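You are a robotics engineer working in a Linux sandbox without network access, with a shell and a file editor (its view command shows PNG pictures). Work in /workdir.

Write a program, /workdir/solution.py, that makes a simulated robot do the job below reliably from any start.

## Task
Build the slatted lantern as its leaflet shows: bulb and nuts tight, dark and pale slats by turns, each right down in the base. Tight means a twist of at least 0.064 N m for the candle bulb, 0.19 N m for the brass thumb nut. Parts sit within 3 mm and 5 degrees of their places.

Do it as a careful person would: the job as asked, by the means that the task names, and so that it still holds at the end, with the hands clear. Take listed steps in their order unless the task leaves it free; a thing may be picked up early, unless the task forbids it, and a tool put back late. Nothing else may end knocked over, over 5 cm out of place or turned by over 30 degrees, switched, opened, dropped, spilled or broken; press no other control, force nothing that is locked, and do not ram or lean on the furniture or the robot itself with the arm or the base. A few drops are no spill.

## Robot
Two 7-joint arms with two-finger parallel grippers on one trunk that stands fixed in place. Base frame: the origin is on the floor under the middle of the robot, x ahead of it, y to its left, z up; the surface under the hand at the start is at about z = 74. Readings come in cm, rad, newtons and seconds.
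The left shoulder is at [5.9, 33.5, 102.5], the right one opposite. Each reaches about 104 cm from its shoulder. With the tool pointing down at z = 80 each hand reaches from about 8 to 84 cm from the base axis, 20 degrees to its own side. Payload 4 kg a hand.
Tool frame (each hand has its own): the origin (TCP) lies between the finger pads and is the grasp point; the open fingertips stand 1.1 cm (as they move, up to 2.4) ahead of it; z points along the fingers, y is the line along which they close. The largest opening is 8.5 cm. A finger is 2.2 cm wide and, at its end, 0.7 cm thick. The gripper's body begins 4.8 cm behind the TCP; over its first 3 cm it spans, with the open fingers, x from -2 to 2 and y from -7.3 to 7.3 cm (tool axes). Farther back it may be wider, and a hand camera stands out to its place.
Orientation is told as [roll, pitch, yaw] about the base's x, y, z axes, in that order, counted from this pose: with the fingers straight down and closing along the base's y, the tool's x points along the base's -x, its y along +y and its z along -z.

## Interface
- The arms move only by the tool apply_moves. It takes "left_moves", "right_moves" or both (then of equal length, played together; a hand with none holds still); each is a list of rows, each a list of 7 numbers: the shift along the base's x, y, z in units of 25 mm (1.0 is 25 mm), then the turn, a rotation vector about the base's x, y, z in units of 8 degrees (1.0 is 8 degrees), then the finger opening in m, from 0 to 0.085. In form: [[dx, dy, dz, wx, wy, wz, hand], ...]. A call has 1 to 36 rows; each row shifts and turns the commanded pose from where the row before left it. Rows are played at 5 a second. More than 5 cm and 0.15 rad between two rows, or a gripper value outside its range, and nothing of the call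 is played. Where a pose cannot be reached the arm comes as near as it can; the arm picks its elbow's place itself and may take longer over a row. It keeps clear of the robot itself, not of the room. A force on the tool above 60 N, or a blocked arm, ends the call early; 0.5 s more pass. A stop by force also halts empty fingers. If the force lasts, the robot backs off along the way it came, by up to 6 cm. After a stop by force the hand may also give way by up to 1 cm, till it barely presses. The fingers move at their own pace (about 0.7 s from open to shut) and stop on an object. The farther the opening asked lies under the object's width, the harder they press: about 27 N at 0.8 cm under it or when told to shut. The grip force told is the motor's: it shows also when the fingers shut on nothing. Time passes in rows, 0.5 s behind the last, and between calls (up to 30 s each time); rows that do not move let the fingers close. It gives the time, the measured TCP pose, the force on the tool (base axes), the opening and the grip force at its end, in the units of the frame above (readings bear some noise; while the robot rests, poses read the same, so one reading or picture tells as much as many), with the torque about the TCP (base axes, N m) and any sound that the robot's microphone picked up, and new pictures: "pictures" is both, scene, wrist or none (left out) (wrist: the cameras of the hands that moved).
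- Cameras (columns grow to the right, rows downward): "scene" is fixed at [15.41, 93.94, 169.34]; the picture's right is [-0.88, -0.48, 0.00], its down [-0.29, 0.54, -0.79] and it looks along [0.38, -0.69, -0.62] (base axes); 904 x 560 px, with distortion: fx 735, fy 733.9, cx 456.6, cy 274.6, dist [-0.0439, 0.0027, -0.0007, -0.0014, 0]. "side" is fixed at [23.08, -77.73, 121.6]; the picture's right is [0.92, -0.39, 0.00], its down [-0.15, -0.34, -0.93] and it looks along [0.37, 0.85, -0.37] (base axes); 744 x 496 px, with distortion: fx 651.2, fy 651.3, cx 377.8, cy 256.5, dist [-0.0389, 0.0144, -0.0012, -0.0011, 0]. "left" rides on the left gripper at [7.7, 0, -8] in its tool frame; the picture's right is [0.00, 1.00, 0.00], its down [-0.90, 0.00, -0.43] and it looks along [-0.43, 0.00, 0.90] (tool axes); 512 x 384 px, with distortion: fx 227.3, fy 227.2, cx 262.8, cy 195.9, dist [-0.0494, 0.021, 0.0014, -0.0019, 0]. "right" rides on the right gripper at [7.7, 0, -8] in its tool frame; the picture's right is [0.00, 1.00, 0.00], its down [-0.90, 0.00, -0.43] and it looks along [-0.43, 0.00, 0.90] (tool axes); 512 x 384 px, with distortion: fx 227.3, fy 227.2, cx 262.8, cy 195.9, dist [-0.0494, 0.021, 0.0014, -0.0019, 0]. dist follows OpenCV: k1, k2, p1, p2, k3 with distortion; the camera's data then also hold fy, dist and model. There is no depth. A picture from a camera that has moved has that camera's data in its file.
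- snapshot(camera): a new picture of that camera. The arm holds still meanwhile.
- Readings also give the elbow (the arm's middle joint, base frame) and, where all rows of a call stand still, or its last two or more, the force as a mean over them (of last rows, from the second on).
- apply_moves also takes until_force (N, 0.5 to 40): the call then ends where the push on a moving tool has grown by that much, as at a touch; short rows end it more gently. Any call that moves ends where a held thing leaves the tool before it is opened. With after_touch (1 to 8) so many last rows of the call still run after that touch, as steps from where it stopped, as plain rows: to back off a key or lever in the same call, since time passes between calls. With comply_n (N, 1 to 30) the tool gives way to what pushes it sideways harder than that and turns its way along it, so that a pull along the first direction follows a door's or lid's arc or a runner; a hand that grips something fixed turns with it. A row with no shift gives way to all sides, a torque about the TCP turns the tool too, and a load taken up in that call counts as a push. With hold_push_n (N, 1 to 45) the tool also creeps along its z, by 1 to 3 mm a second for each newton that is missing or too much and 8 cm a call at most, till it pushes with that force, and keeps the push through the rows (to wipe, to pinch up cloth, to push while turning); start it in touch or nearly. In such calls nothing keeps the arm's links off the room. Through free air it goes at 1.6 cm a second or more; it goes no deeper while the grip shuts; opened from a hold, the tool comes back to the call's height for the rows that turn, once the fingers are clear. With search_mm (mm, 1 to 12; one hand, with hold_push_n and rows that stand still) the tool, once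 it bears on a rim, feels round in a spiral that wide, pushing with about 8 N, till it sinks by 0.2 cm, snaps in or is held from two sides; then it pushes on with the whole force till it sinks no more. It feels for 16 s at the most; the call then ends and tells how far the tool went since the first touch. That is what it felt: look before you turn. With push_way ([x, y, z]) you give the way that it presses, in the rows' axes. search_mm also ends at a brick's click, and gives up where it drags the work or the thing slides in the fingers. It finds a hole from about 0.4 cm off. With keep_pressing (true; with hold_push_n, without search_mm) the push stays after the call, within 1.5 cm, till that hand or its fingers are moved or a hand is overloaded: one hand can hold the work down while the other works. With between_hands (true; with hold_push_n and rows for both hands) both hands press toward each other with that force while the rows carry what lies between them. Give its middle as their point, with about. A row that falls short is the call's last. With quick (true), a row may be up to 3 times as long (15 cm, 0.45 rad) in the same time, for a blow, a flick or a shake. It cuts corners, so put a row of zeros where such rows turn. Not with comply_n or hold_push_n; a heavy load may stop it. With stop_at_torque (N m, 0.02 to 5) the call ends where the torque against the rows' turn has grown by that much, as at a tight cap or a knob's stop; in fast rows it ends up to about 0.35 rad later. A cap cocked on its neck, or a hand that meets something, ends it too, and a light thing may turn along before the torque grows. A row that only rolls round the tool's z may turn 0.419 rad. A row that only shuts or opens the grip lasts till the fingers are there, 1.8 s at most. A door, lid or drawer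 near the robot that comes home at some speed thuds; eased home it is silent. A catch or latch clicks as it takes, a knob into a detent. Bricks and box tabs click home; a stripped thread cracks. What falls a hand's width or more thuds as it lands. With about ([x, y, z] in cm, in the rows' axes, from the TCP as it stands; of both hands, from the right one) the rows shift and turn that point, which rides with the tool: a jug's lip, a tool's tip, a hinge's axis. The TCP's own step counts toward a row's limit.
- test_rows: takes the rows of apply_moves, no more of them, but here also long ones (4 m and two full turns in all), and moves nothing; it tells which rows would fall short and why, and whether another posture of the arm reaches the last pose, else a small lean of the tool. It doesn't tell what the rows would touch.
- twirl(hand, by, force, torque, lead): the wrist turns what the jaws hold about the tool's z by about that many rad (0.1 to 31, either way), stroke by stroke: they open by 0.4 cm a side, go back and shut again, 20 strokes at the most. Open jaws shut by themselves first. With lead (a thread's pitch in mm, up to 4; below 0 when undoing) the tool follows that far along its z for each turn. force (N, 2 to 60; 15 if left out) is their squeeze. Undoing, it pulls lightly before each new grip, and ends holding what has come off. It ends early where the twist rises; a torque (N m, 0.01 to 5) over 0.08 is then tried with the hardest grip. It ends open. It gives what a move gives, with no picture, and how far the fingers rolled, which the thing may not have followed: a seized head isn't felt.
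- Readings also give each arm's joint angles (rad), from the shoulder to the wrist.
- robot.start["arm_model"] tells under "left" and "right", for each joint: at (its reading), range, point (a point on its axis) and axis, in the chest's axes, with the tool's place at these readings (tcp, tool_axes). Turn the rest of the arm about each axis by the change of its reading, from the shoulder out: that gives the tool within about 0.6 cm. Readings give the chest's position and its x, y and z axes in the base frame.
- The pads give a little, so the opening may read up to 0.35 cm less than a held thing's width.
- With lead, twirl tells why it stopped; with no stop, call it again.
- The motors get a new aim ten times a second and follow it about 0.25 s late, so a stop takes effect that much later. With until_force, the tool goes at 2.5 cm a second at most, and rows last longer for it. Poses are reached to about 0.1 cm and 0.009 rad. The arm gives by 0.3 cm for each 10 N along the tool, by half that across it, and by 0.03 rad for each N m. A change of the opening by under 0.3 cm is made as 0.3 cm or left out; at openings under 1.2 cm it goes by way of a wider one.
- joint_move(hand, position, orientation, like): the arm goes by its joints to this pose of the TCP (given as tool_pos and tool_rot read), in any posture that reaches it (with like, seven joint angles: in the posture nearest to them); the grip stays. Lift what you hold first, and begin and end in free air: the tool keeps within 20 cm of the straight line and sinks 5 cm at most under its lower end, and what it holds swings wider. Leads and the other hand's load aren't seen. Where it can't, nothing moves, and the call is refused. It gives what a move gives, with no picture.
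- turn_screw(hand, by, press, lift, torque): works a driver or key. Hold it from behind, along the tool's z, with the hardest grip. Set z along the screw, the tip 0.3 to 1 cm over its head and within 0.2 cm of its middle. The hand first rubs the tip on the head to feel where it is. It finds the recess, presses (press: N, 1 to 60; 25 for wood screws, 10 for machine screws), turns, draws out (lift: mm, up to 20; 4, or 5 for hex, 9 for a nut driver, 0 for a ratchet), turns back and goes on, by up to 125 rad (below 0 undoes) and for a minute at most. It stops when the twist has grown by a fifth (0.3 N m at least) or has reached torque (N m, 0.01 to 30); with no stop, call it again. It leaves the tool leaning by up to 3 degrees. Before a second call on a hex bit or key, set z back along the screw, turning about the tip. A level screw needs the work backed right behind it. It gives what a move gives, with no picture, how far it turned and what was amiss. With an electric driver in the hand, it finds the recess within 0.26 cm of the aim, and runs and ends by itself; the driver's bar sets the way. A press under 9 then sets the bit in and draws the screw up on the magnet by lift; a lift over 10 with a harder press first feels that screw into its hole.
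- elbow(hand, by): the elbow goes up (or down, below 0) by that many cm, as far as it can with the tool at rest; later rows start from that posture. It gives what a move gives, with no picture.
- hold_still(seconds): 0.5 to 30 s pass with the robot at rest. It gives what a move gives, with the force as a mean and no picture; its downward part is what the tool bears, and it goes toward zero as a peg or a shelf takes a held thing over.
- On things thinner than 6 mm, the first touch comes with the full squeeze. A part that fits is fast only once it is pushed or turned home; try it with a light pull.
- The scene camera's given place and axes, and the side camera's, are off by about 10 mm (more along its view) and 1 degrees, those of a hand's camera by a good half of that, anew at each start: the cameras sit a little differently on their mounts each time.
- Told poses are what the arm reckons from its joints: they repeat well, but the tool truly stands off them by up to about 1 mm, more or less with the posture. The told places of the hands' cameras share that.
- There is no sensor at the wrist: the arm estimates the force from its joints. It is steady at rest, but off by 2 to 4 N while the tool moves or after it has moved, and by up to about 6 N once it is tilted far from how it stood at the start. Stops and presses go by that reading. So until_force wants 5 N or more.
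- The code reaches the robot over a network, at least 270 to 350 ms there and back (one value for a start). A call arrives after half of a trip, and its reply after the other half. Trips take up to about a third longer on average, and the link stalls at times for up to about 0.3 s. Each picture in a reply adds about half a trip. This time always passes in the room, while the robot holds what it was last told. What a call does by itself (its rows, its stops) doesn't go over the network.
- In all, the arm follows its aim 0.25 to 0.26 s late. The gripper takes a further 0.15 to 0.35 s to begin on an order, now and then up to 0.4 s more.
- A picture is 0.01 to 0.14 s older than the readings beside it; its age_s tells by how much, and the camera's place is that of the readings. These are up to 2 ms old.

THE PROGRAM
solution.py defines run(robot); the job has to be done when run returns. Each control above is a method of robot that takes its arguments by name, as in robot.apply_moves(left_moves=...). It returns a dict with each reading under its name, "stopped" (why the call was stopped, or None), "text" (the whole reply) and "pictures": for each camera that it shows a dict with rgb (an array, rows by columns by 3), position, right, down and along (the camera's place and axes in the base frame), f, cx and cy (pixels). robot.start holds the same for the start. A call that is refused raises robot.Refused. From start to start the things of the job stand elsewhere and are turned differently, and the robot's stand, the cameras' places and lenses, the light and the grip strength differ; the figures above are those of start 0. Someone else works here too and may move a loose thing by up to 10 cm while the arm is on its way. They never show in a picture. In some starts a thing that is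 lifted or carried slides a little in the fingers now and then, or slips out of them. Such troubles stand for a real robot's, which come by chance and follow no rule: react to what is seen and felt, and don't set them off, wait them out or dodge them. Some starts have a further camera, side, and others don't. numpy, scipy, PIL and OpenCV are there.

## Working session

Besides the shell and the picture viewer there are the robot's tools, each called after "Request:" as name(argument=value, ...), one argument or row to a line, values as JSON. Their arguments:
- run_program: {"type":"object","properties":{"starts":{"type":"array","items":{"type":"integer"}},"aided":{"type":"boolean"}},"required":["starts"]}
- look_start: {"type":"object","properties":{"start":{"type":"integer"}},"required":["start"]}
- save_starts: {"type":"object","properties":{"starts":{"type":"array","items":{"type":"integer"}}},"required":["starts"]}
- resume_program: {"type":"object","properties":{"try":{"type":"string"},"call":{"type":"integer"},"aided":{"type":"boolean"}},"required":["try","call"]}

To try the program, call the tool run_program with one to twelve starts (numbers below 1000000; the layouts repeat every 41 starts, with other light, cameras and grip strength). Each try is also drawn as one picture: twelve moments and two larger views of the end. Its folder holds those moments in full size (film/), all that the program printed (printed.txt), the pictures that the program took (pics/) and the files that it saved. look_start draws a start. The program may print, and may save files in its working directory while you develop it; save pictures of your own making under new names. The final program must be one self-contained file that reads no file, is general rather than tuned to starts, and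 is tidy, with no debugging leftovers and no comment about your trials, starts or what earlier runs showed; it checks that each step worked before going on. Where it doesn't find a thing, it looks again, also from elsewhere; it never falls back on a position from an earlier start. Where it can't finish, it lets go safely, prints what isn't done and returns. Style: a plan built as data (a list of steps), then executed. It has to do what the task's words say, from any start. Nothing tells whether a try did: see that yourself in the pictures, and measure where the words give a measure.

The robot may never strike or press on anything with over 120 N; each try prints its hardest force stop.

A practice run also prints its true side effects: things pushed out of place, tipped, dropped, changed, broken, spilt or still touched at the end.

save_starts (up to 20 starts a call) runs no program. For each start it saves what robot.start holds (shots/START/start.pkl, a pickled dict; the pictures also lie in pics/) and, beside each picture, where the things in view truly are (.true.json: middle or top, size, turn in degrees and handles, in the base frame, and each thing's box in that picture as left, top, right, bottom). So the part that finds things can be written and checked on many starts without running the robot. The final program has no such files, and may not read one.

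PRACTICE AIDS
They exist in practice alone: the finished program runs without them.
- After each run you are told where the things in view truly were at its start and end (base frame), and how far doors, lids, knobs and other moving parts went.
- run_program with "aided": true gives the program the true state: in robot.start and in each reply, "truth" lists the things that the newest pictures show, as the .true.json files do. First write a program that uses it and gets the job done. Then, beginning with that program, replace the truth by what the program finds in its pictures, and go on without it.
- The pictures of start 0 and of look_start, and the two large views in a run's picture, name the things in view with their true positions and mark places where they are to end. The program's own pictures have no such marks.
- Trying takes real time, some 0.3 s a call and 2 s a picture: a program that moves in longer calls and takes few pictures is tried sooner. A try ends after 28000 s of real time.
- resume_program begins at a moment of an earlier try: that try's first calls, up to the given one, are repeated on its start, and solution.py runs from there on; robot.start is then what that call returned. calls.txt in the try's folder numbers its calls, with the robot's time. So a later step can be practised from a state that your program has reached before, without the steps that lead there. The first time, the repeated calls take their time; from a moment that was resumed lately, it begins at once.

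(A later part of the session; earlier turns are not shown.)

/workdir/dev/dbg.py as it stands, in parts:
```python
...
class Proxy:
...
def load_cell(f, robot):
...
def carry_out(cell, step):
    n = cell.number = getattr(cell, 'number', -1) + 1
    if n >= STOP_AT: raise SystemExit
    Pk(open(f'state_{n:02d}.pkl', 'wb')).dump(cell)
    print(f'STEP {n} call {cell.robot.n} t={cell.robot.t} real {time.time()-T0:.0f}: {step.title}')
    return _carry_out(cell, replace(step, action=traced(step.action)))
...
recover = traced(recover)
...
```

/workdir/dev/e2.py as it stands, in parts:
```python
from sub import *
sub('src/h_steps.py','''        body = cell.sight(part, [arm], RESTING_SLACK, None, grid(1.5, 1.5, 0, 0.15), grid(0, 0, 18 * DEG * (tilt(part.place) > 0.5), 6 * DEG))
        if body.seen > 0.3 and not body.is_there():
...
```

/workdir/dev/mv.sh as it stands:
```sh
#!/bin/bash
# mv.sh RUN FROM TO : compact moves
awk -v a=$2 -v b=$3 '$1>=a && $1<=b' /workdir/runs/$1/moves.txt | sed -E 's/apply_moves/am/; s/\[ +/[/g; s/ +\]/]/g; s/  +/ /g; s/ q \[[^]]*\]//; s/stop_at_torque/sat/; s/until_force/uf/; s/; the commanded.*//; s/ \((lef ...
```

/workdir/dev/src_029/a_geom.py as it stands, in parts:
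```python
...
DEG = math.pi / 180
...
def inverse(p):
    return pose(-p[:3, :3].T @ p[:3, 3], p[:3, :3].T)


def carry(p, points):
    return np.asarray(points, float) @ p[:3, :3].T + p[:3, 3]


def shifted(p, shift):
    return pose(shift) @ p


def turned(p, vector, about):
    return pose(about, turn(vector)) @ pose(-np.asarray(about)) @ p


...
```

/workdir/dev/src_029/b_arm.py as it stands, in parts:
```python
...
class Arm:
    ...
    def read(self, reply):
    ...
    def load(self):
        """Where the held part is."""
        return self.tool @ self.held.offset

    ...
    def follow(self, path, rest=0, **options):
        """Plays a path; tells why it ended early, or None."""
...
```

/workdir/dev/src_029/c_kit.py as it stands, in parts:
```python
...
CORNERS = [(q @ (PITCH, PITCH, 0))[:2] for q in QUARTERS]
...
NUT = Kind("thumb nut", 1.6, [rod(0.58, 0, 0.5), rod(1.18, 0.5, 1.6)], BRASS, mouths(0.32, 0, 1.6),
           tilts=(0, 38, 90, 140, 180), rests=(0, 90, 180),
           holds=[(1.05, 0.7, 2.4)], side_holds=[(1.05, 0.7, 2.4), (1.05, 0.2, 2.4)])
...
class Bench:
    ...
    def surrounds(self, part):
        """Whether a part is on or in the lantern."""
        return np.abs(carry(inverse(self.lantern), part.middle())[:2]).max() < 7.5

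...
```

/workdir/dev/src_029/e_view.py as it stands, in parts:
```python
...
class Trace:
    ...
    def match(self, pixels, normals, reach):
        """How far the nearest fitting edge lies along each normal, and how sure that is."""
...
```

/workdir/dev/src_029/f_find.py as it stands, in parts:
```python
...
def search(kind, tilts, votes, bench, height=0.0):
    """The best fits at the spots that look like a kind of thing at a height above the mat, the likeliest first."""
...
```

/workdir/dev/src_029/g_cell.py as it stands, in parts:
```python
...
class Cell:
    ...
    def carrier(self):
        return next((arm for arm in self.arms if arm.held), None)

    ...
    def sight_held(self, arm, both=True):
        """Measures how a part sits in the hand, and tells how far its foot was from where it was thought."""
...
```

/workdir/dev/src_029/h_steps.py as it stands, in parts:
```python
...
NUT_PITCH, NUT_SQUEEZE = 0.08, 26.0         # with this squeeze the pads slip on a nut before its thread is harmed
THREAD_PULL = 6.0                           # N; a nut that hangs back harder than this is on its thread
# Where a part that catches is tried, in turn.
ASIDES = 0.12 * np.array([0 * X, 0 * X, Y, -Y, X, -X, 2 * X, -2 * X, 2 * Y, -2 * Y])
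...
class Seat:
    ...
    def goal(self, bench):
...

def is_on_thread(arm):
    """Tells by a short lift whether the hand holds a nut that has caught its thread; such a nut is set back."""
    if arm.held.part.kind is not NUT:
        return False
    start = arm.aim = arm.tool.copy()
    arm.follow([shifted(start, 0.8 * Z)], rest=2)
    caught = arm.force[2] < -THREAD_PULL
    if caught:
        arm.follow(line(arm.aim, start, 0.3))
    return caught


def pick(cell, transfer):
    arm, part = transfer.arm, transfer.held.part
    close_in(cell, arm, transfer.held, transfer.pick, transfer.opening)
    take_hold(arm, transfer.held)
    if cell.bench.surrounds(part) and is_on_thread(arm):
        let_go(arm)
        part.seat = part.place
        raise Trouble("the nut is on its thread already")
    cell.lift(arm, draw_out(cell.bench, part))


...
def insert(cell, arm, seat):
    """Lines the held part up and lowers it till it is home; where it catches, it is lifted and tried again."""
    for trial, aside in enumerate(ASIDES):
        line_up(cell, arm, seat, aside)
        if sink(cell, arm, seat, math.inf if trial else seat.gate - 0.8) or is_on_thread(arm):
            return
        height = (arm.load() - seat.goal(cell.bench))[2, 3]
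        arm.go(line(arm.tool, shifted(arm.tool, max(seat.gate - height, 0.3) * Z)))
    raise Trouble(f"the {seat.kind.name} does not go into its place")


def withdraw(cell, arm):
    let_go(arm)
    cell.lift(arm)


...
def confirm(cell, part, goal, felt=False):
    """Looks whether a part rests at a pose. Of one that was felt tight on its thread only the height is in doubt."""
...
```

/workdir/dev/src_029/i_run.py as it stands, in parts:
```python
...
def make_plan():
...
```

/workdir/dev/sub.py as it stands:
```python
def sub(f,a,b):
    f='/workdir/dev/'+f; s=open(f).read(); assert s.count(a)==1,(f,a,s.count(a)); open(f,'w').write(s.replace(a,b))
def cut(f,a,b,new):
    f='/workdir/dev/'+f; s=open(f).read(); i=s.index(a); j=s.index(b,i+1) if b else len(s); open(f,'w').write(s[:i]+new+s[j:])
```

```bash
cd /workdir/dev; W=230 ./mv.sh 029_start122 493 530; echo; W=230 ./mv.sh 029_start122 557 582
```

```text
493 t=1248.3 am l 1 [61.29 6.94 95.33] yaw 30 lean 0 f [-0.4 -1.5 0.1] tq [0.34 -0.05 0.2] op 2.37 sq 30.0 
494 t=1250.3 am l 6 {'uf': 8} [61.3 6.92 95.09] yaw 30 lean 0 f [-0.5 -0.8 1.5] tq [0.22 0.08 0.26] op 2.37 sq 30.1 stopped in row 6: the force on the tool changed by as much as was asked
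495 snap left 166
496 snap right 167
497 t=1253.0 am l 3 [61.31 6.91 95.84] yaw 30 lean 0 f [1.4 -1.1 -0.2] tq [0.14 0.3 0.09] op 2.37 sq 30.8 
498 t=1254.0 am l 1 [61.31 6.91 96.19] yaw 30 lean 0 f [1.6 -0.7 -0.8] tq [0.16 0.16 0.14] op 2.37 sq 30.4 
499 snap left 168
500 snap right 169
501 t=1256.4 am l 1 [61.34 6.82 95.36] yaw 30 lean 0 f [0.7 -0.3 -1.1] tq [0.2 0.19 0.27] op 2.37 sq 30.0 
502 t=1258.4 am l 6 {'uf': 8} [61.33 6.85 95.07] yaw 30 lean 0 f [1.1 -0.2 0.5] tq [0.14 0.31 0.17] op 2.37 sq 30.2 stopped in row 6: the force on the tool changed by as much as was asked
503 snap left 170
504 snap right 171
505 t=1277.1 am l 2 {'hold_push_n': 10 'search_mm': 3 'push_way': [0 0 -1]} [60.96 7.08 94.72] yaw 30 lean 0 f [6.4 -3.6 8.0] tq [-0.04 0.24 0.01] op 2.37 sq 29.4 the left tool went since the first touch: [-0.37 0.24 -0.35]
506 t=1278.7 am l 4 {'uf': 11} [60.96 6.93 94.69] yaw 29 lean 1 f [4.0 -3.9 13.7] tq [-0.01 0.08 0.08] op 2.37 sq 29.6 
507 snap left 172
508 snap right 173
509 t=1281.4 am l 3 [60.96 6.94 94.7] yaw 29 lean 1 f [6.4 -4.6 3.0] tq [-0.12 -0.13 0.07] op 2.37 sq 30.0 
510 t=1282.4 am l 1 [60.92 7.03 94.71] yaw 29 lean 1 f [5.4 -4.1 -4.5] tq [-1.14 -1.09 0.02] op 2.37 sq 29.9 
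511 snap left 174
512 snap right 175
513 t=1284.7 am l 1 [61.07 7.31 95.35] yaw 30 lean 0 f [-1.0 -0.4 -1.3] tq [0.16 -0.26 0.08] op 2.37 sq 29.6 
514 t=1285.8 am l 1 [61.28 6.9 95.24] yaw 30 lean 1 f [1.2 -0.6 0.1] tq [0.01 0.11 0.15] op 2.37 sq 29.8 
515 snap left 176
516 snap right 177
517 t=1288.0 am l 1 [61.25 6.99 95.04] yaw 30 lean 1 f [1.2 -0.2 -0.4] tq [-0.05 0.14 0.21] op 2.37 sq 30.4 
518 t=1289.9 am l 6 {'uf': 8} [61.27 6.98 95.01] yaw 30 lean 1 f [0.5 0.2 0.2] tq [0.03 0.08 0.19] op 2.37 sq 29.6 stopped in row 5: the force on the tool changed by as much as was asked
519 snap left 178
520 snap right 179
521 t=1308.6 am l 2 {'hold_push_n': 10 'search_mm': 3 'push_way': [0 0 -1]} [60.95 7.14 94.65] yaw 28 lean 2 f [5.1 -6.0 7.3] tq [0.18 0.14 0.11] op 2.37 sq 29.7 the left tool went since the first touch: [-0.32 0.17 -0.36]
522 t=1310.2 am l 4 {'uf': 11} [60.96 7.02 94.62] yaw 29 lean 2 f [3.3 -4.9 15.2] tq [0.15 0.14 0.02] op 2.37 sq 29.9 
523 snap left 180
524 snap right 181
525 t=1312.8 am l 3 [60.96 7.03 94.62] yaw 29 lean 2 f [5.7 -5.7 4.6] tq [0.01 -0.06 0.04] op 2.37 sq 29.4 
526 t=1313.8 am l 1 [60.93 7.08 94.65] yaw 29 lean 2 f [6.7 -6.1 -3.2] tq [-0.14 -0.19 0.05] op 2.37 sq 29.8 
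527 snap left 182
528 snap right 183
529 t=1316.3 am l 2 [60.64 7.46 97.38] yaw 29 lean 1 f [1.4 0.8 -1.9] tq [-0.16 0.34 0.05] op 2.37 sq 29.3 
530 t=1317.3 am r 1 [46.59 2.77 107.51] yaw 15 lean 35 f [-0.5 1.1 -1.6] tq [-0.3 -0.21 -0.09] op 8.53 sq 0.1 

557 t=1366.3 am l 6 {'uf': 8} [61.19 6.89 94.92] yaw 28 lean 3 f [1.8 -0.6 -1.1] tq [0.21 0.29 0.21] op 2.37 sq 29.8 stopped in row 6: the force on the tool changed by as much as was asked
558 snap left 194
559 snap right 195
560 t=1385.0 am l 2 {'hold_push_n': 10 'search_mm': 3 'push_way': [0 0 -1]} [60.95 7.2 94.57] yaw 28 lean 4 f [5.2 -4.6 7.8] tq [0.18 -0.15 0.05] op 2.37 sq 29.2 the left tool went since the first touch: [-0.29 0.33 -0.36]
561 t=1386.5 am l 4 {'uf': 11} [60.95 7.08 94.55] yaw 27 lean 4 f [4.2 -5.7 14.4] tq [0.3 -0.03 0.02] op 2.37 sq 29.5 
562 snap left 196
563 snap right 197
564 t=1389.2 am l 3 [60.94 7.1 94.55] yaw 27 lean 4 f [5.8 -6.5 3.8] tq [0.16 -0.26 0.06] op 2.37 sq 29.2 
565 t=1390.2 am l 1 [60.87 7.16 94.57] yaw 27 lean 4 f [6.2 -6.7 -2.7] tq [0.04 -0.33 0.0] op 2.37 sq 29.5 
566 snap left 198
567 snap right 199
568 t=1392.5 am l 1 [60.86 7.19 94.58] yaw 27 lean 3 f [4.1 -5.9 -11.0] tq [-0.04 -0.14 0.01] op 2.37 sq 29.3 
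569 t=1393.5 am l 1 [61.08 7.13 95.16] yaw 27 lean 3 f [3.5 -4.0 -11.9] tq [-0.09 0.22 0.12] op 2.37 sq 29.7 
570 t=1395.3 am l 2 [61.14 7.34 97.88] yaw 27 lean 3 f [-1.1 0.0 -10.9] tq [0.25 0.16 0.02] op 2.48 sq 30.5 
571 t=1397.1 am r 1 [46.19 6.84 107.44] yaw 0 lean 35 f [1.6 -1.9 -0.6] tq [0.03 0.34 0.16] op 8.53 sq 0.0 
572 t=1401.3 am r 13 [44.95 -43.93 103.11] yaw -30 lean 0 f [-0.7 -0.5 -1.0] tq [0.0 0.13 -0.18] op 8.53 sq 0.1 
573 t=1402.3 am l 1 [61.06 6.9 97.68] yaw 28 lean 5 f [0.0 0.9 -6.2] tq [0.09 0.14 0.13] op 2.48 sq 30.4 
574 snap left 200
575 t=1407.2 am r 13 [46.07 6.75 105.39] yaw 0 lean 35 f [1.5 -1.2 -2.3] tq [0.02 0.0 0.1] op 8.53 sq 0.2 
576 t=1408.6 am l 3 [61.14 6.95 95.86] yaw 28 lean 5 f [-1.4 2.0 5.7] tq [0.14 0.09 0.12] op 2.39 sq 28.2 
577 snap left 201
578 snap right 202
579 t=1410.8 am l 1 [61.2 6.83 95.83] yaw 28 lean 7 f [-3.4 4.8 11.5] tq [0.31 0.11 0.04] op 2.44 sq 28.7 
580 t=1412.6 am l 1 [61.11 6.86 96.47] yaw 28 lean 7 f [1.2 0.0 0.5] tq [0.18 0.17 0.04] op 2.37 sq 26.5 
581 t=1414.3 am r 1 [46.03 6.83 107.4] yaw 0 lean 35 f [1.7 1.0 -3.2] tq [-0.24 -0.18 -0.15] op 8.53 sq 0.0 
582 t=1418.5 am r 13 [45.04 -43.89 103.03] yaw -30 lean 0 f [-1.9 0.0 -1.9] tq [-0.13 -0.32 0.32] op 8.53 sq 0.1 
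```

```bash
cd /workdir/dev; export OMP_NUM_THREADS=1; R=029_start122; H=0.6 W=110 S=380 C=4 python rs.py $R:496 $R:504 $R:508 $R:512 $R:524 $R:528 | cut -c1-120
```

```text
029_start122:496 thumb nut [61.32  6.82 92.57] ax [1.1 0.4] tilt 1.2 hd 0.1 merit 0.68 agr 0.68 seen 1.87 ['/workdir/run
029_start122:504 thumb nut [61.41  6.75 92.53] ax [1.  0.4] tilt 1.1 hd 0.1 merit 0.69 agr 0.69 seen 1.89 ['/workdir/run
029_start122:508 thumb nut [60.99  6.83 92.26] ax [0.5 0.7] tilt 0.9 hd -0.6 merit 0.65 agr 0.65 seen 1.89 ['/workdir/ru
029_start122:512 thumb nut [60.92  6.99 92.35] ax [0.9 0.5] tilt 1.0 hd -0.6 merit 0.33 agr 0.33 seen 1.85 ['/workdir/ru
029_start122:524 thumb nut [60.9   6.78 92.29] ax [0.9 1.2] tilt 1.5 hd -1.1 merit 0.62 agr 0.62 seen 1.89 ['/workdir/ru
029_start122:528 thumb nut [60.36  6.54 92.98] ax [11.2  6.4] tilt 13.0 hd -1.9 merit 0.43 agr 0.43 seen 2.00 ['/workdir
```

View /workdir/v/rs.png

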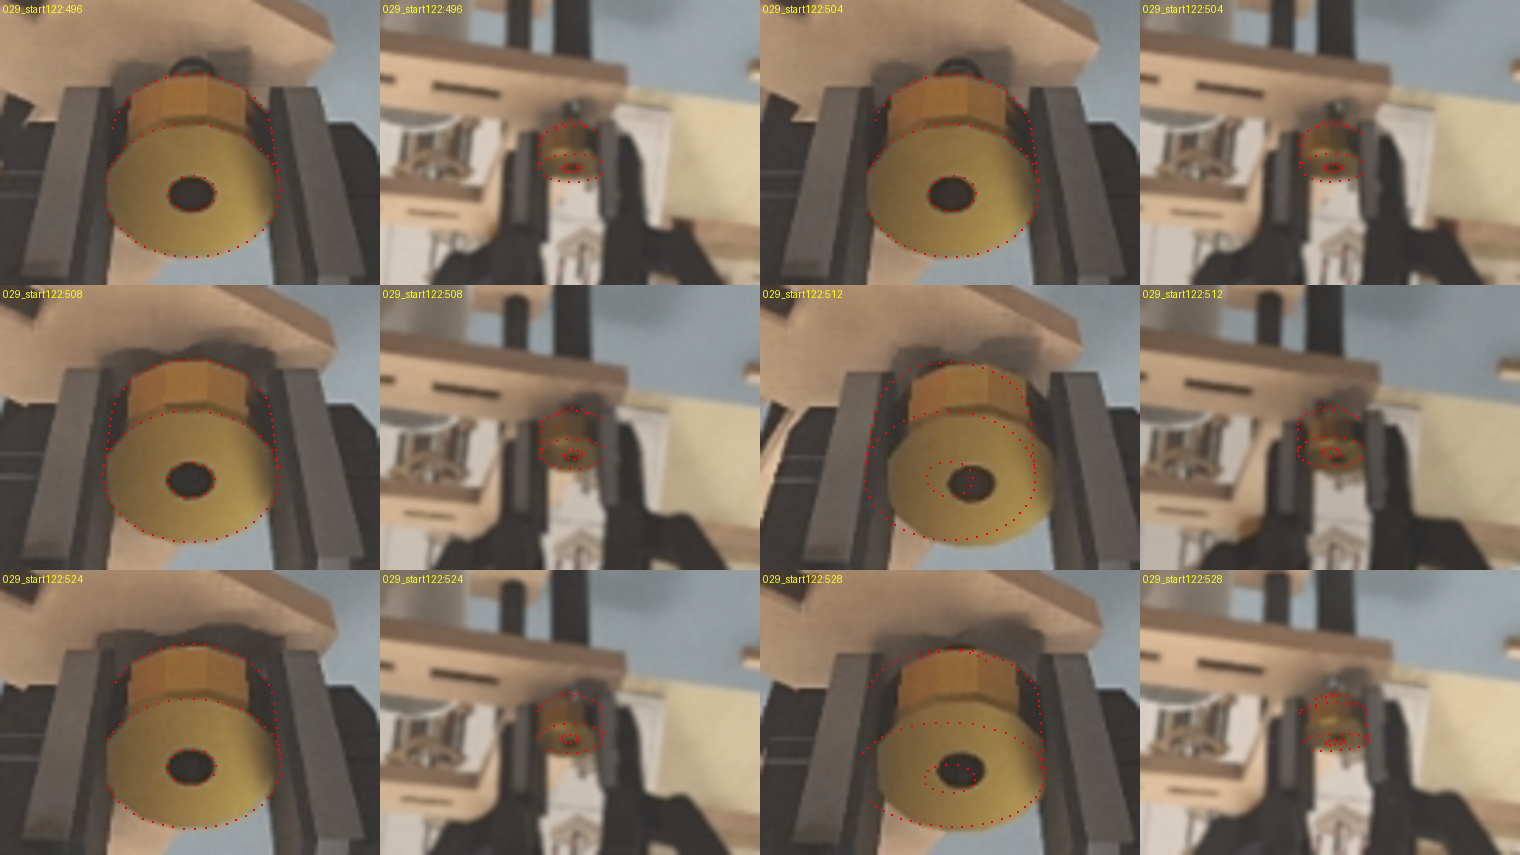

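```bash
cd /workdir/dev; grep -n "went since" ../runs/029_start122/moves.txt | sed 's/.*went since/went since/' | cut -c1-260; grep -h "went since" ../runs/02[389]_start*/moves.txt | sed 's/.*went since the first touch: \[[^]]*\]//' | cut -c1-200 | sed 's/[0-9.]\+/N/g' | sort | uniq -c | sort -rn; cat t58.py
```

```text
went since the first touch: [-0.23, 0.23, 0.01] | stopped in row 2 (left hand): it sank and bears again, or is held from two sides; the commanded pose is now the measured one
went since the first touch: [-0.2, 0.04, -7.15]
went since the first touch: [-0.05, 0.03, -8.04]
went since the first touch: [-0.13, -0.03, -1.0] | stopped in row 2 (left hand): it sank and bears again, or is held from two sides; the commanded pose is now the measured one
went since the first touch: [-0.11, -0.07, -0.49]
went since the first touch: [0.03, -0.19, -0.36]
went since the first touch: [-0.37, 0.24, -0.35]
went since the first touch: [-0.32, 0.17, -0.36]
went since the first touch: [-0.29, 0.33, -0.36]
went since the first touch: [-0.07, 0.0, -0.33]
went since the first touch: [-0.24, 0.06, -0.46]
went since the first touch: [-0.15, 0.11, 0.0]
     32 
     17  | stopped in row N (left hand): it sank and bears again, or is held from two sides; the commanded pose is now the measured one
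      2  | stopped in row N (right hand): it sank and bears again, or is held from two sides; the commanded pose is now the measured one
      1  | stopped in row N (left hand): the held thing left the tool; the commanded pose is now the measured one
# insertion statistics
import re,glob,collections,sys
S=collections.defaultdict(list)
for f in sorted(glob.glob('/workdir/runs/0[12]*/log.txt')):
    run=f.split('/')[-2]
    if int(run[:3])<int(sys.argv[1]): continue
    L=open(f).read().split('\nSTEP ')
    mv={}
    for l in open(f.replace('log.txt','moves.txt')):
        if 'search_mm' in l: mv[int(l.split()[0])]=l
    for blk in L[1:]:
        title=blk.split('\n')[0].split(': ')[1]; kind=title.split()[0] if 'slat' not in title else 'slat'
        lines=blk.split('\n'); ev=[]
        for i,l in enumerate(lines):
            m=re.match(r'\s+lower (\d+) short (\S+) miss \[(.*?)\] f \[(.*?)\] op (\S+) ?(TOUCH)?',l)
            if m:
                n=int(m[1]); mm=[float(x) for x in m[3].split()]
                ev.append(('S' if n-1 in mv else '')+f'{float(m[2]):.2f}'+(f'({mm[0]:.2f},{mm[1]:.2f})' if kind in sys.argv else ''))
            elif 'RECOVER' in l and ev: ev.append('|')
        if ev: S[kind].append((run,title,ev))
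for k,v in S.items():
    print(k,len(v),'first try',sum(len(e)==1 for _,_,e in v))
    for run,t,e in v:
        if len(e)>1: print('    ',run,t,' '.join(e)[:200])
```

```bash
cd /workdir/dev; cat > t67.py <<'EOF'
# nut insertions in detail
import re,glob,sys
import numpy as np
for f in sorted(glob.glob('/workdir/runs/0[123]*/log.txt')):
    run=f.split('/')[-2]
    if int(run[:3])<int(sys.argv[1]): continue
    txt=open(f).read(); L=txt.split('\nSTEP ')
    m=re.search(r'lantern \[(.*?)\]',txt)
    if not m: continue
    lan=np.array([float(x) for x in m[1].split()])
    mv={}
    for l in open(f.replace('log.txt','moves.txt')):
        mv[int(l.split()[0])]=l
    def T(n):
        while 't=' not in mv[n]: n-=1
        return float(re.search(r't=(\S+)',mv[n])[1])
    for blk in L[1:]:
        title=blk.split('\n')[0].split(': ')[1]
        if not title.startswith('nut onto'): continue
        g=lan+np.array([5.8 if 'far' in title else -5.8,5.8 if 'left' in title else -5.8,14.46])
        lines=blk.split('\n'); ev=[]
        for i,l in enumerate(lines):
            m=re.match(r'\s+lower (\d+) short (\S+) miss \[(.*?)\] f \[(.*?)\] op (\S+) ?(TOUCH)?',l)
            if m:
                n=int(m[1]); s=re.search(r'nut: \[(.*?)\]',lines[i+1]) if i+1<len(lines) else None
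                if not s: continue
                p=np.array([float(x) for x in s[1].split()])-g; F=[float(x) for x in m[4].split()]
                if abs(p[2])>3: continue
                e=''
                if 'search_mm' in mv.get(n-1,''):
                    w=re.search(r'touch: \[(.*?)\]',mv[n-1]); e=f'S{T(n-1)-T(n-2):.0f}s[{w[1] if w else ""}]'+('*' if 'sank' in mv[n-1] else '')+' '
                ev.append(e+f'{p[2]:.2f}({p[0]:.2f},{p[1]:.2f})'+(f'F({F[0]:.0f},{F[1]:.0f},{F[2]:.0f})' if not m[6] else 'T'))
            elif 'RECOVER' in l and ev: ev.append('|')
        print(run[:3],run[9:],title[13:-4].ljust(10),'  '.join(ev)[:330])
EOF
python t67.py 22
```

```text
022 166 far left   0.06(0.08,-0.06)F(2,-0,4)
022 166 far right  0.28(0.02,-0.02)T  0.02(0.11,-0.01)F(-2,-3,5)
022 166 near left  0.11(0.03,0.05)F(1,3,5)
022 166 near right 0.06(-0.00,0.01)F(-1,-3,5)
022 179 far left   0.10(-0.01,0.01)F(-2,0,4)
022 179 far right  0.41(0.10,-0.05)T  0.33(0.00,0.04)F(-1,-1,5)  S11s[0.11, -0.05, -0.26]* 0.06(0.10,-0.01)F(-2,-1,4)
022 179 near left  0.13(-0.03,0.05)F(2,2,6)
022 179 near right 
022 89 far left   0.11(-0.09,-0.01)F(-4,-1,7)
022 89 far right  0.00(-0.04,0.04)F(1,-1,6)
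022 89 near left  0.11(-0.04,-0.02)T
022 89 near right -0.18(0.16,-0.07)F(-2,-0,4)
022 90 far left   0.13(-0.06,0.02)F(1,2,6)
022 90 far right  0.27(-0.11,-0.07)T  0.54(0.06,-0.03)F(0,2,6)  S9s[-0.81, -0.27, -0.87]* -0.21(-0.78,-0.33)F(1,2,3)  0.13(-0.02,-0.02)F(2,2,4)
022 90 near left  0.21(0.00,-0.01)T  0.45(0.00,-0.04)T  S10s[-0.15, -0.15, 0.0]* 0.32(-0.17,-0.05)F(-1,0,8)  0.60(-0.05,0.09)T  S12s[0.08, 0.29, -0.43]* 0.18(-0.04,0.12)F(2,-3,2)
022 90 near right 0.17(-0.06,-0.02)F(-0,0,8)
023 101 far left   0.13(-0.04,0.04)F(0,2,7)
023 101 far right  0.07(0.01,-0.07)F(-3,-1,7)
023 101 near left  0.06(0.09,0.10)F(0,4,6)
023 101 near right 0.12(-0.06,0.02)F(-0,3,8)
023 106 far left   0.33(-0.03,0.01)T  0.13(-0.08,0.02)F(-2,1,6)
023 106 far right  0.41(0.08,0.06)T  0.29(0.06,0.03)T  S19s[0.02, 0.09, -0.08] 0.08(0.11,0.06)F(-4,-2,11)
023 106 near left  0.08(0.03,0.08)F(-2,2,7)
023 106 near right 0.30(-0.03,0.05)T  0.05(-0.00,0.06)F(-2,1,7)
023 220 far left   0.50(-0.04,-0.07)T  0.46(0.02,-0.04)T  0.47(-0.02,0.14)T  S12s[0.25, -0.14, -0.21]* -0.04(0.22,0.06)F(-4,3,2)
023 220 far right  0.42(0.06,-0.01)T  0.40(0.08,0.06)T  S19s[0.03, -0.18, -0.4] 0.06(0.18,-0.02)F(-7,2,13)
023 220 near left  0.18(-0.11,0.01)F(-6,-1,8)  0.16(-0.09,0.02)T
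023 220 near right 0.04(0.38,-0.01)T  |  |  |  |  |  |
023 96 far left   0.11(0.02,0.03)F(-1,-1,5)
023 96 far right  0.12(-0.02,0.02)T
023 96 near left  0.05(0.08,0.09)F(1,0,6)
023 96 near right 0.41(0.16,-0.03)T  0.40(0.07,0.08)T  S12s[-0.07, -0.36, -0.32]* 0.03(-0.04,-0.03)F(4,4,4)
028 108 far left   0.09(-0.04,0.00)F(2,-1,6)
028 108 far right  0.05(0.01,-0.01)F(2,0,5)
028 108 near left  0.11(0.07,0.09)F(-1,-1,8)
028 108 near right 0.11(-0.05,0.02)F(-2,-2,4)
028 111 far left   0.02(0.01,0.02)F(0,-0,4)
028 111 far right  0.43(0.06,0.02)T  0.42(0.09,0.07)F(0,-2,10)  S11s[0.05, 0.04, -0.33]* 0.05(0.04,-0.01)F(-4,-3,9)
028 111 near left  0.38(-0.04,-0.05)T  0.36(0.01,-0.03)T  S19s[0.08, 0.4, -0.38] 0.03(0.10,0.23)F(5,-6,12)
028 111 near right 0.39(0.12,0.03)T  0.08(-0.03,0.01)F(-2,-4,7)
028 113 far left   0.13(-0.04,-0.04)F(0,-0,3)
028 113 far right  0.40(-0.01,-0.02)T  0.04(-0.05,-0.02)F(-1,0,2)
028 113 near left  0.23(0.26,0.09)T  0.08(0.05,0.06)F(1,0,1)
028 113 near right 0.07(0.00,0.05)F(3,-0,2)
028 261 far left   0.46(0.12,-0.10)T  0.20(-0.02,-0.03)F(-0,-1,5)  S18s[0.15, 0.15, -0.5] 0.01(0.11,0.02)F(-4,0,5)
028 261 far right  0.44(0.02,0.00)T  0.13(-0.03,-0.09)F(-2,0,5)
028 261 near left  0.14(-0.02,0.04)F(1,2,6)
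028 261 near right 0.42(0.03,-0.10)T  0.24(-0.03,0.03)T  S12s[-0.17, 0.17, 0.01]* 0.12(-0.09,0.06)F(4,-2,5)
029 109 far left   0.36(-0.01,-0.07)T  0.10(-0.06,-0.04)T
029 109 far right  0.27(0.07,-0.02)T  0.07(0.00,-0.05)F(3,2,6)
029 109 near left  0.13(-0.03,0.03)T
029 109 near right 0.07(-0.00,0.02)F(0,2,8)
029 110 far left   0.40(-0.01,-0.05)T  0.11(-0.08,0.02)T
029 110 far right  0.06(0.00,0.03)F(-2,-0,6)
029 110 near left  0.05(0.08,0.03)F(-2,0,7)
029 110 near right 0.09(-0.06,0.03)F(-0,3,7)
029 112 far left   0.09(0.03,0.00)F(0,0,7)
029 112 far right  0.09(-0.09,-0.01)F(-2,1,6)
029 112 near left  0.36(-0.04,0.01)T  0.29(0.01,-0.09)T  S19s[-0.18, 0.38, -0.42] -0.02(-0.02,0.18)F(5,-7,12)
029 112 near right 0.37(-0.08,0.07)T  0.41(-0.09,0.07)T  S19s[-0.24, -0.07, -0.1] 0.14(-0.16,0.07)F(6,4,14)
029 114 far left   0.08(-0.06,-0.04)F(-3,-1,6)
029 114 far right  0.04(-0.06,-0.06)F(-1,-2,5)
029 114 near left  0.08(0.05,0.06)T
029 114 near right 0.05(-0.03,0.05)F(-0,-2,5)
029 115 far left   0.37(0.06,0.06)F(-4,-1,6)  0.08(0.10,-0.05)F(-1,1,6)
029 115 far right  0.05(-0.01,-0.07)F(-2,-0,4)
029 115 near left  0.35(0.04,-0.02)T  0.33(0.06,-0.01)T  S19s[0.07, 0.34, -0.52] -0.08(0.25,0.24)F(5,-5,9)
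029 115 near right 0.10(0.00,-0.04)T
029 116 far left   0.07(-0.02,0.02)F(1,1,3)
029 116 far right  0.04(-0.07,-0.04)T
029 116 near left  0.07(0.04,0.07)F(0,3,5)
029 116 near right 0.32(-0.07,0.04)T  0.40(0.03,-0.03)T  S13s[-0.12, 0.01, -0.33]* 0.09(-0.04,0.01)F(-2,3,4)
029 118 far left   0.15(-0.11,0.06)F(-0,4,4)
029 118 far right  0.42(0.06,0.06)T  0.13(-0.09,-0.04)F(-6,0,6)
029 118 near left  0.09(0.06,0.06)F(1,3,5)
029 118 near right 0.08(0.00,0.00)T
029 122 far left   0.48(-0.01,-0.01)T  0.48(-0.01,-0.02)T  S18s[-0.11, -0.07, -0.49] 0.13(-0.07,-0.09)F(3,2,9)
029 122 far right  0.44(0.10,0.08)T  0.42(0.06,0.09)T  S19s[0.03, -0.19, -0.36] 0.08(0.08,-0.25)F(-4,-0,10)
029 122 near left  0.59(0.02,0.05)T  0.55(0.11,-0.02)T  S19s[-0.37, 0.24, -0.35] 0.28(-0.31,0.06)F(4,-4,14)  0.70(-0.03,0.07)T  S19s[-0.32, 0.17, -0.36] 0.31(-0.40,0.01)F(3,-5,15)  |  |  0.65(-0.01,0.02)T  0.64(0.06,0.00)T  S19s[-0.29, 0.33, -0.36] 0.28(-0.14,0.12)F(4,-6,14)  |  |  1.07(-0.41,0.00)T  |  |  1.16(-0.23,-0.06)T  0.84(0.06,0.11)T  S19
```

```bash
cd /workdir/dev; cat x_col.py; cat > t68.py <<'EOF'
import re,glob,numpy as np
F=[];
for f in sorted(glob.glob('/workdir/runs/02[2389]*/moves.txt')):
    last={}
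    for l in open(f):
        m=re.match(r'(\d+) t=\S+ apply_moves (\w) (\d+) (.*?)\[\s*(\S+)\s+(\S+)\s+(\S+?)\s*\] yaw (\S+) lean (\S+) f \[(.*?)\] tq \[(.*?)\] op (\S+) sq (\S+)',l)
        if not m: continue
        s=m[2]; z=float(m[7]); fz=float(m[10].split(',')[2]); op=float(m[12]); sq=float(m[13])
        if s in last and 2.2<op<2.6 and sq>10 and 93<z<98 and 0.25<z-last[s][0]<1.2 and not m[4].strip() and last[s][1]>10: F.append((fz,f.split('/')[-2],m[1],m[9],round(z-last[s][0],2)))
        last[s]=(z,sq)
F.sort(); print(len(F),np.percentile([f[0] for f in F],[0,2,10,50,90,100])); print(F[:12])
EOF
python t68.py
```

```text
CASES = {106: ('023_start106', 68), 220: ('023_start220', 40), 83: ('021_start83', 74), 89: ('022_start89', 44)}
_hrun = run
def run(robot):
    global T0
    T0 = time.time(); sys.stdout = open('log.txt', 'w', buffering=1); p = Proxy(robot)
    here = np.array(robot.start['left_tool_pos'])
    def cellof(c): return load_cell(f'/workdir/runs/{c[0]}/sight_{c[1]:03d}.pkl', p)['cell']
    case = min(CASES.values(), key=lambda c: length(cellof(c).arms[0].tool[:3, 3] - here))
    cell = cellof(case); p.n = case[1]; cell.__dict__.setdefault('dim_spots', []); print(case)
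    for a in cell.arms: a.reply = robot.start
    seat = make_plan()[1].seat; arm = cell.carrier()
    try:
        cell.sight_held(arm)
        arm.follow([], rest=2, hold_push_n=10, search_mm=seat.search, push_way=[0, 0, -1]); print(extra(arm.reply))
        arm.aim = arm.tool.copy()
        print('sink', sink(cell, arm, seat, 2.4))
    except Exception: traceback.print_exc(file=sys.stdout)
    sys.stdout = sys.__stdout__; print(open('log.txt').read())
82 [-11.9    -2.738  -2.19   -0.45    1.4     2.1  ]
[(-11.9, '029_start122', '569', '3', 0.58), (-2.8, '028_start261', '235', '15', 0.31), (-2.7, '028_start113', '491', '0', 0.41), (-2.7, '028_start261', '234', '15', 1.06), (-2.5, '023_start106', '630', '5', 0.79), (-2.5, '023_start220', '358', '15', 0.79), (-2.5, '028_start113', '383', '20', 0.85), (-2.4, '028_start113', '500', '0', 0.38), (-2.2, '029_start122', '411', '20', 0.77), (-2.1, '022_start90', '524', '10', 0.27), (-2.1, '022_start90', '536', '12', 0.48), (-2.1, '029_start122', '552', '3', 0.31)]
```

```bash
cd /workdir/dev; cat > ed5.py <<'EOF'
from sub import *
H='src/h_steps.py'
cut(H,'def is_on_thread(arm):','def pick(cell','''def is_on_thread(cell, arm):
    """Whether the hand holds a nut that takes a rod's thread: turned on a little, it withstands a light pull."""
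    foot = arm.load()[:3, 3]
    off_rod = np.linalg.norm(CORNERS - carry(inverse(cell.bench.lantern), foot)[:2], axis=1).min()
    if arm.held.part.kind is not NUT or off_rod > 0.8:
        return False
    start = arm.aim = arm.tool.copy()
    arm.follow([turned(start, -THREAD_TRIAL * Z, foot)])
    for _ in range(12):
        arm.follow([shifted(arm.aim, 0.3 * Z)])
        if arm.force[2] < -THREAD_PULL:
            arm.follow([shifted(arm.aim, -0.6 * Z)])
            return True
        if arm.tool[2, 3] > start[2, 3] + 0.5:
            break
    arm.follow([turned(arm.aim, THREAD_TRIAL * Z, foot)])
    return False


''')
sub(H,'if cell.bench.surrounds(part) and is_on_thread(arm):','if is_on_thread(cell, arm):')
sub(H,'or is_on_thread(arm):','or is_on_thread(cell, arm):')
sub(H,'''THREAD_PULL = 6.0                           # N; a nut that hangs back harder than this is on its thread
''','''THREAD_TRIAL, THREAD_PULL = 20 * DEG, 6.0   # turned so far, a nut on its thread hangs back with so many N
''')
EOF
python ed5.py; cat > x_nut.py <<'EOF'

CASE = ('029_start122', CALL)
def run(robot):
    global T0
    T0 = time.time(); sys.stdout = open('log.txt', 'w', buffering=1); p = Proxy(robot)
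    cell = load_cell(f'/workdir/runs/{CASE[0]}/sight_{CASE[1]:03d}.pkl', p)['cell']; p.n = CASE[1]
    for a in cell.arms: a.reply = robot.start
    plan = make_plan(); seat = plan[14].seat; arm = cell.carrier(); part = arm.held.part
    try:
        cell.sight_held(arm)
        on = is_on_thread(cell, arm); print('on thread', on)
        if not on: insert(cell, arm, seat)
        withdraw(cell, arm)
        try: confirm(cell, part, seat.goal(cell.bench))
        except Trouble as e: print(e); recover(cell, seat)
        cell.number = 13
        for st in plan[14:LAST]: carry_out(cell, st)
    except Exception: traceback.print_exc(file=sys.stdout)
    sys.stdout = sys.__stdout__; print(open('log.txt').read()[-5000:]); print(''.join(l[:170] + '\n' for l in open('moves.txt').read().split('\n')[:16]))
EOF
echo "CALL, LAST = 506, 16" > x_a.py; ./mk.sh dbg.py x_a.py x_nut.py; sed -n '504,510p' ../runs/029_start122/calls.txt | cut -c1-150
```

```text
504 1259.2 s snapshot
505 1277.1 s apply_moves
506 1278.7 s apply_moves
507 1279.0 s snapshot
508 1279.4 s snapshot
509 1281.4 s apply_moves
510 1282.4 s apply_moves
```

Request:
resume_program(
  try="029_start122",
  call=506,
)

```text
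start 122: the program ran to its end; ended at 1522 s after 107 calls; force stops 0; side effects: none; picture: runs/030_start122/film.png
truly, at the start (base frame, cm): brass collar middle [51.7, 32.1, 75.9], turned 173.0 degrees; opal shade middle [67.2, 20.1, 80.7], turned 145.0 degrees; top frame middle [72.5, 33.0, 76.9], turned -90.0 degrees; corner sleeve middle [58.5, 40.0, 81.7], turned -90.0 degrees; corner sleeve middle [58.5, 34.5, 81.7], turned -90.0 degrees; corner sleeve middle [58.5, 29.0, 81.7], turned -90.0 degrees; corner sleeve middle [58.5, 23.5, 81.7], turned -90.0 degrees; dark slat middle [56.0, -21.3, 84.4], turned 0.0 degrees; pale slat middle [65.0, -26.3, 84.4], turned 0.0 degrees; dark slat middle [56.0, -31.3, 84.4], turned 0.0 degrees; pale slat middle [56.0, -26.3, 84.4], turned 0.0 degrees; dark slat middle [65.0, -36.3, 84.4], turned 0.0 degrees; pale slat middle [65.0, -21.3, 84.4], turned 0.0 degrees; dark slat middle [65.0, -31.3, 84.4], turned 0.0 degrees; pale slat middle [56.0, -36.3, 84.4], turned 0.0 degrees; candle bulb middle [65.7, -14.3, 77.0], turned 71.0 degrees
truly, at the end (base frame, cm): brass collar middle [66.9, 1.0, 78.3], turned 141.0 degrees; opal shade middle [67.0, 1.0, 83.4], turned 129.0 degrees; top frame middle [66.7, 1.0, 91.1], turned -91.0 degrees; corner sleeve middle [60.8, -4.7, 84.1], turned -110.0 degrees; corner sleeve middle [61.1, 6.9, 84.1], turned -100.0 degrees; corner sleeve middle [72.4, -4.9, 84.1], turned -124.0 degrees; corner sleeve middle [72.8, 6.6, 84.1], turned -93.0 degrees; dark slat middle [55.7, -21.1, 84.4], turned 0.0 degrees; pale slat middle [64.6, -26.2, 84.4], turned 0.0 degrees; dark slat middle [55.6, -31.1, 84.4], turned 0.0 degrees; pale slat middle [55.6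, -26.1, 84.4], turned 0.0 degrees; dark slat middle [64.6, -36.2, 84.4], turned 0.0 degrees; pale slat middle [64.7, -21.2, 84.4], turned 0.0 degrees; dark slat middle [64.6, -31.2, 84.4], turned 0.0 degrees; pale slat middle [55.6, -36.1, 84.4], turned 0.0 degrees; candle bulb middle [66.8, 1.0, 83.0], turned 34.0 degrees
0.2] tilt 0.6 hd 0.0 0.77
STEP 15 call 580 t=1393.0 real 196: screw the near left nut tight
    stroke left 21 [61.29  6.77 94.44] yaw -60 lean 0 cpu 0.1
    is_tight 602-610 -> True 0.36
    sight 613 lr thumb nut: [61.33  6.81 91.39] ax [ 0.1 -0.3] tilt 0.3 hd 0.0 moved [ 0.03  0.04 -0.13] 0.3deg merit 0.74 agr 0.74 seen 1.83 cpu 0.3 | top frame off [-0.07 -0.04  0.02] -0.7
The nut bears 0.36 N m.

507 snap left 1
508 snap right 2
509 t=1281.4 apply_moves l 3  [60.94  6.93 94.67] yaw 10 lean 1 f [4.2, -4.4, 15.7] tq [-0.18, 0.07, 0.14] op 2.37 sq 30.1 q [ 0.44  0.78 -0.01  1.    0.01  1.34  2.53] 
510 t=1282.4 apply_moves l 1  [60.94  6.93 94.67] yaw 10 lean 1 f [5.0, -4.7, 11.9] tq [-0.22, -0.02, 0.12] op 2.37 sq 29.2 q [ 0.44  0.78 -0.01  1.    0.01  1.34  2.53] 
511 t=1283.4 apply_moves l 1  [60.94  6.93 94.67] yaw 10 lean 1 f [6.0, -5.3, 7.8] tq [-0.22, -0.07, 0.11] op 2.37 sq 30.4 q [ 0.44  0.78 -0.01  1.    0.01  1.34  2.53] 
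512 t=1284.4 apply_moves l 1  [60.93  6.93 94.68] yaw 10 lean 1 f [6.7, -5.8, 3.9] tq [-0.28, -0.14, 0.12] op 2.37 sq 29.8 q [ 0.44  0.78 -0.01  1.    0.01  1.34  2.53] 
513 t=1285.5 apply_moves l 1  [60.89  6.96 94.68] yaw 10 lean 1 f [6.3, -6.0, -0.2] tq [-0.33, -0.21, 0.12] op 2.37 sq 29.5 q [ 0.44  0.78 -0.01  1.    0.01  1.34  2.53] 
514 t=1286.5 apply_moves l 1  [60.87  6.99 94.71] yaw 10 lean 1 f [6.2, -5.5, -3.7] tq [-0.34, -0.21, 0.12] op 2.37 sq 29.5 q [ 0.44  0.78 -0.01  1.    0.01  1.35  2.53] 
515 t=1287.5 apply_moves l 1  [60.84  7.02 94.72] yaw 10 lean 0 f [6.2, -5.4, -6.1] tq [-0.37, -0.21, 0.13] op 2.37 sq 29.5 q [ 0.44  0.78 -0.01  1.    0.01  1.35  2.53] 
516 t=1288.5 apply_moves l 1  [60.82  7.03 94.72] yaw 10 lean 0 f [5.4, -5.2, 0.4] tq [-0.28, -0.07, 0.13] op 2.37 sq 29.7 q [ 0.44  0.78 -0.01  1.    0.01  1.35  2.53] 
517 t=1291.0 apply_moves l 1  [60.96  6.9  94.7 ] yaw 10 lean 0 f [1.7, -0.7, 2.0] tq [0.1, 0.2, 0.1] op 3.28 sq 0.0 q [ 0.44  0.79 -0.01  0.98  0.01  1.36  2.53] 
518 t=1293.0 apply_moves l 2  [60.71  7.3  97.24] yaw 10 lean 1 f [-0.1, -1.9, 0.1] tq [0.25, 0.1, 0.19] op 3.28 sq 0.1 q [ 0.44  0.78 -0.01  0.94  0.02  1.44  2.53] 
519 snap left 3
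520 snap right 4
521 t=1295.1 apply_moves l 1  [60.71  7.34 99.27] yaw 10 lean 1 f [1.2, 0.1, 0.3] tq [0.0, 0.1, 0.2] op 3.28 sq 0.0 q [ 0.43  0.77 -0.02  0.89  0.02  1.49  2.53] 
522 t=1296.3 apply_moves r 1  [ 46.57   2.84 107.5 ] yaw 15 lean 35 f [0.4, -0.2, -0.9] tq [-0.09, 0.04, 0.04] op 8.53 sq 0.0 q [ 0.11  0.46 -1.18  1.67  1.05  1.1   1.8
```

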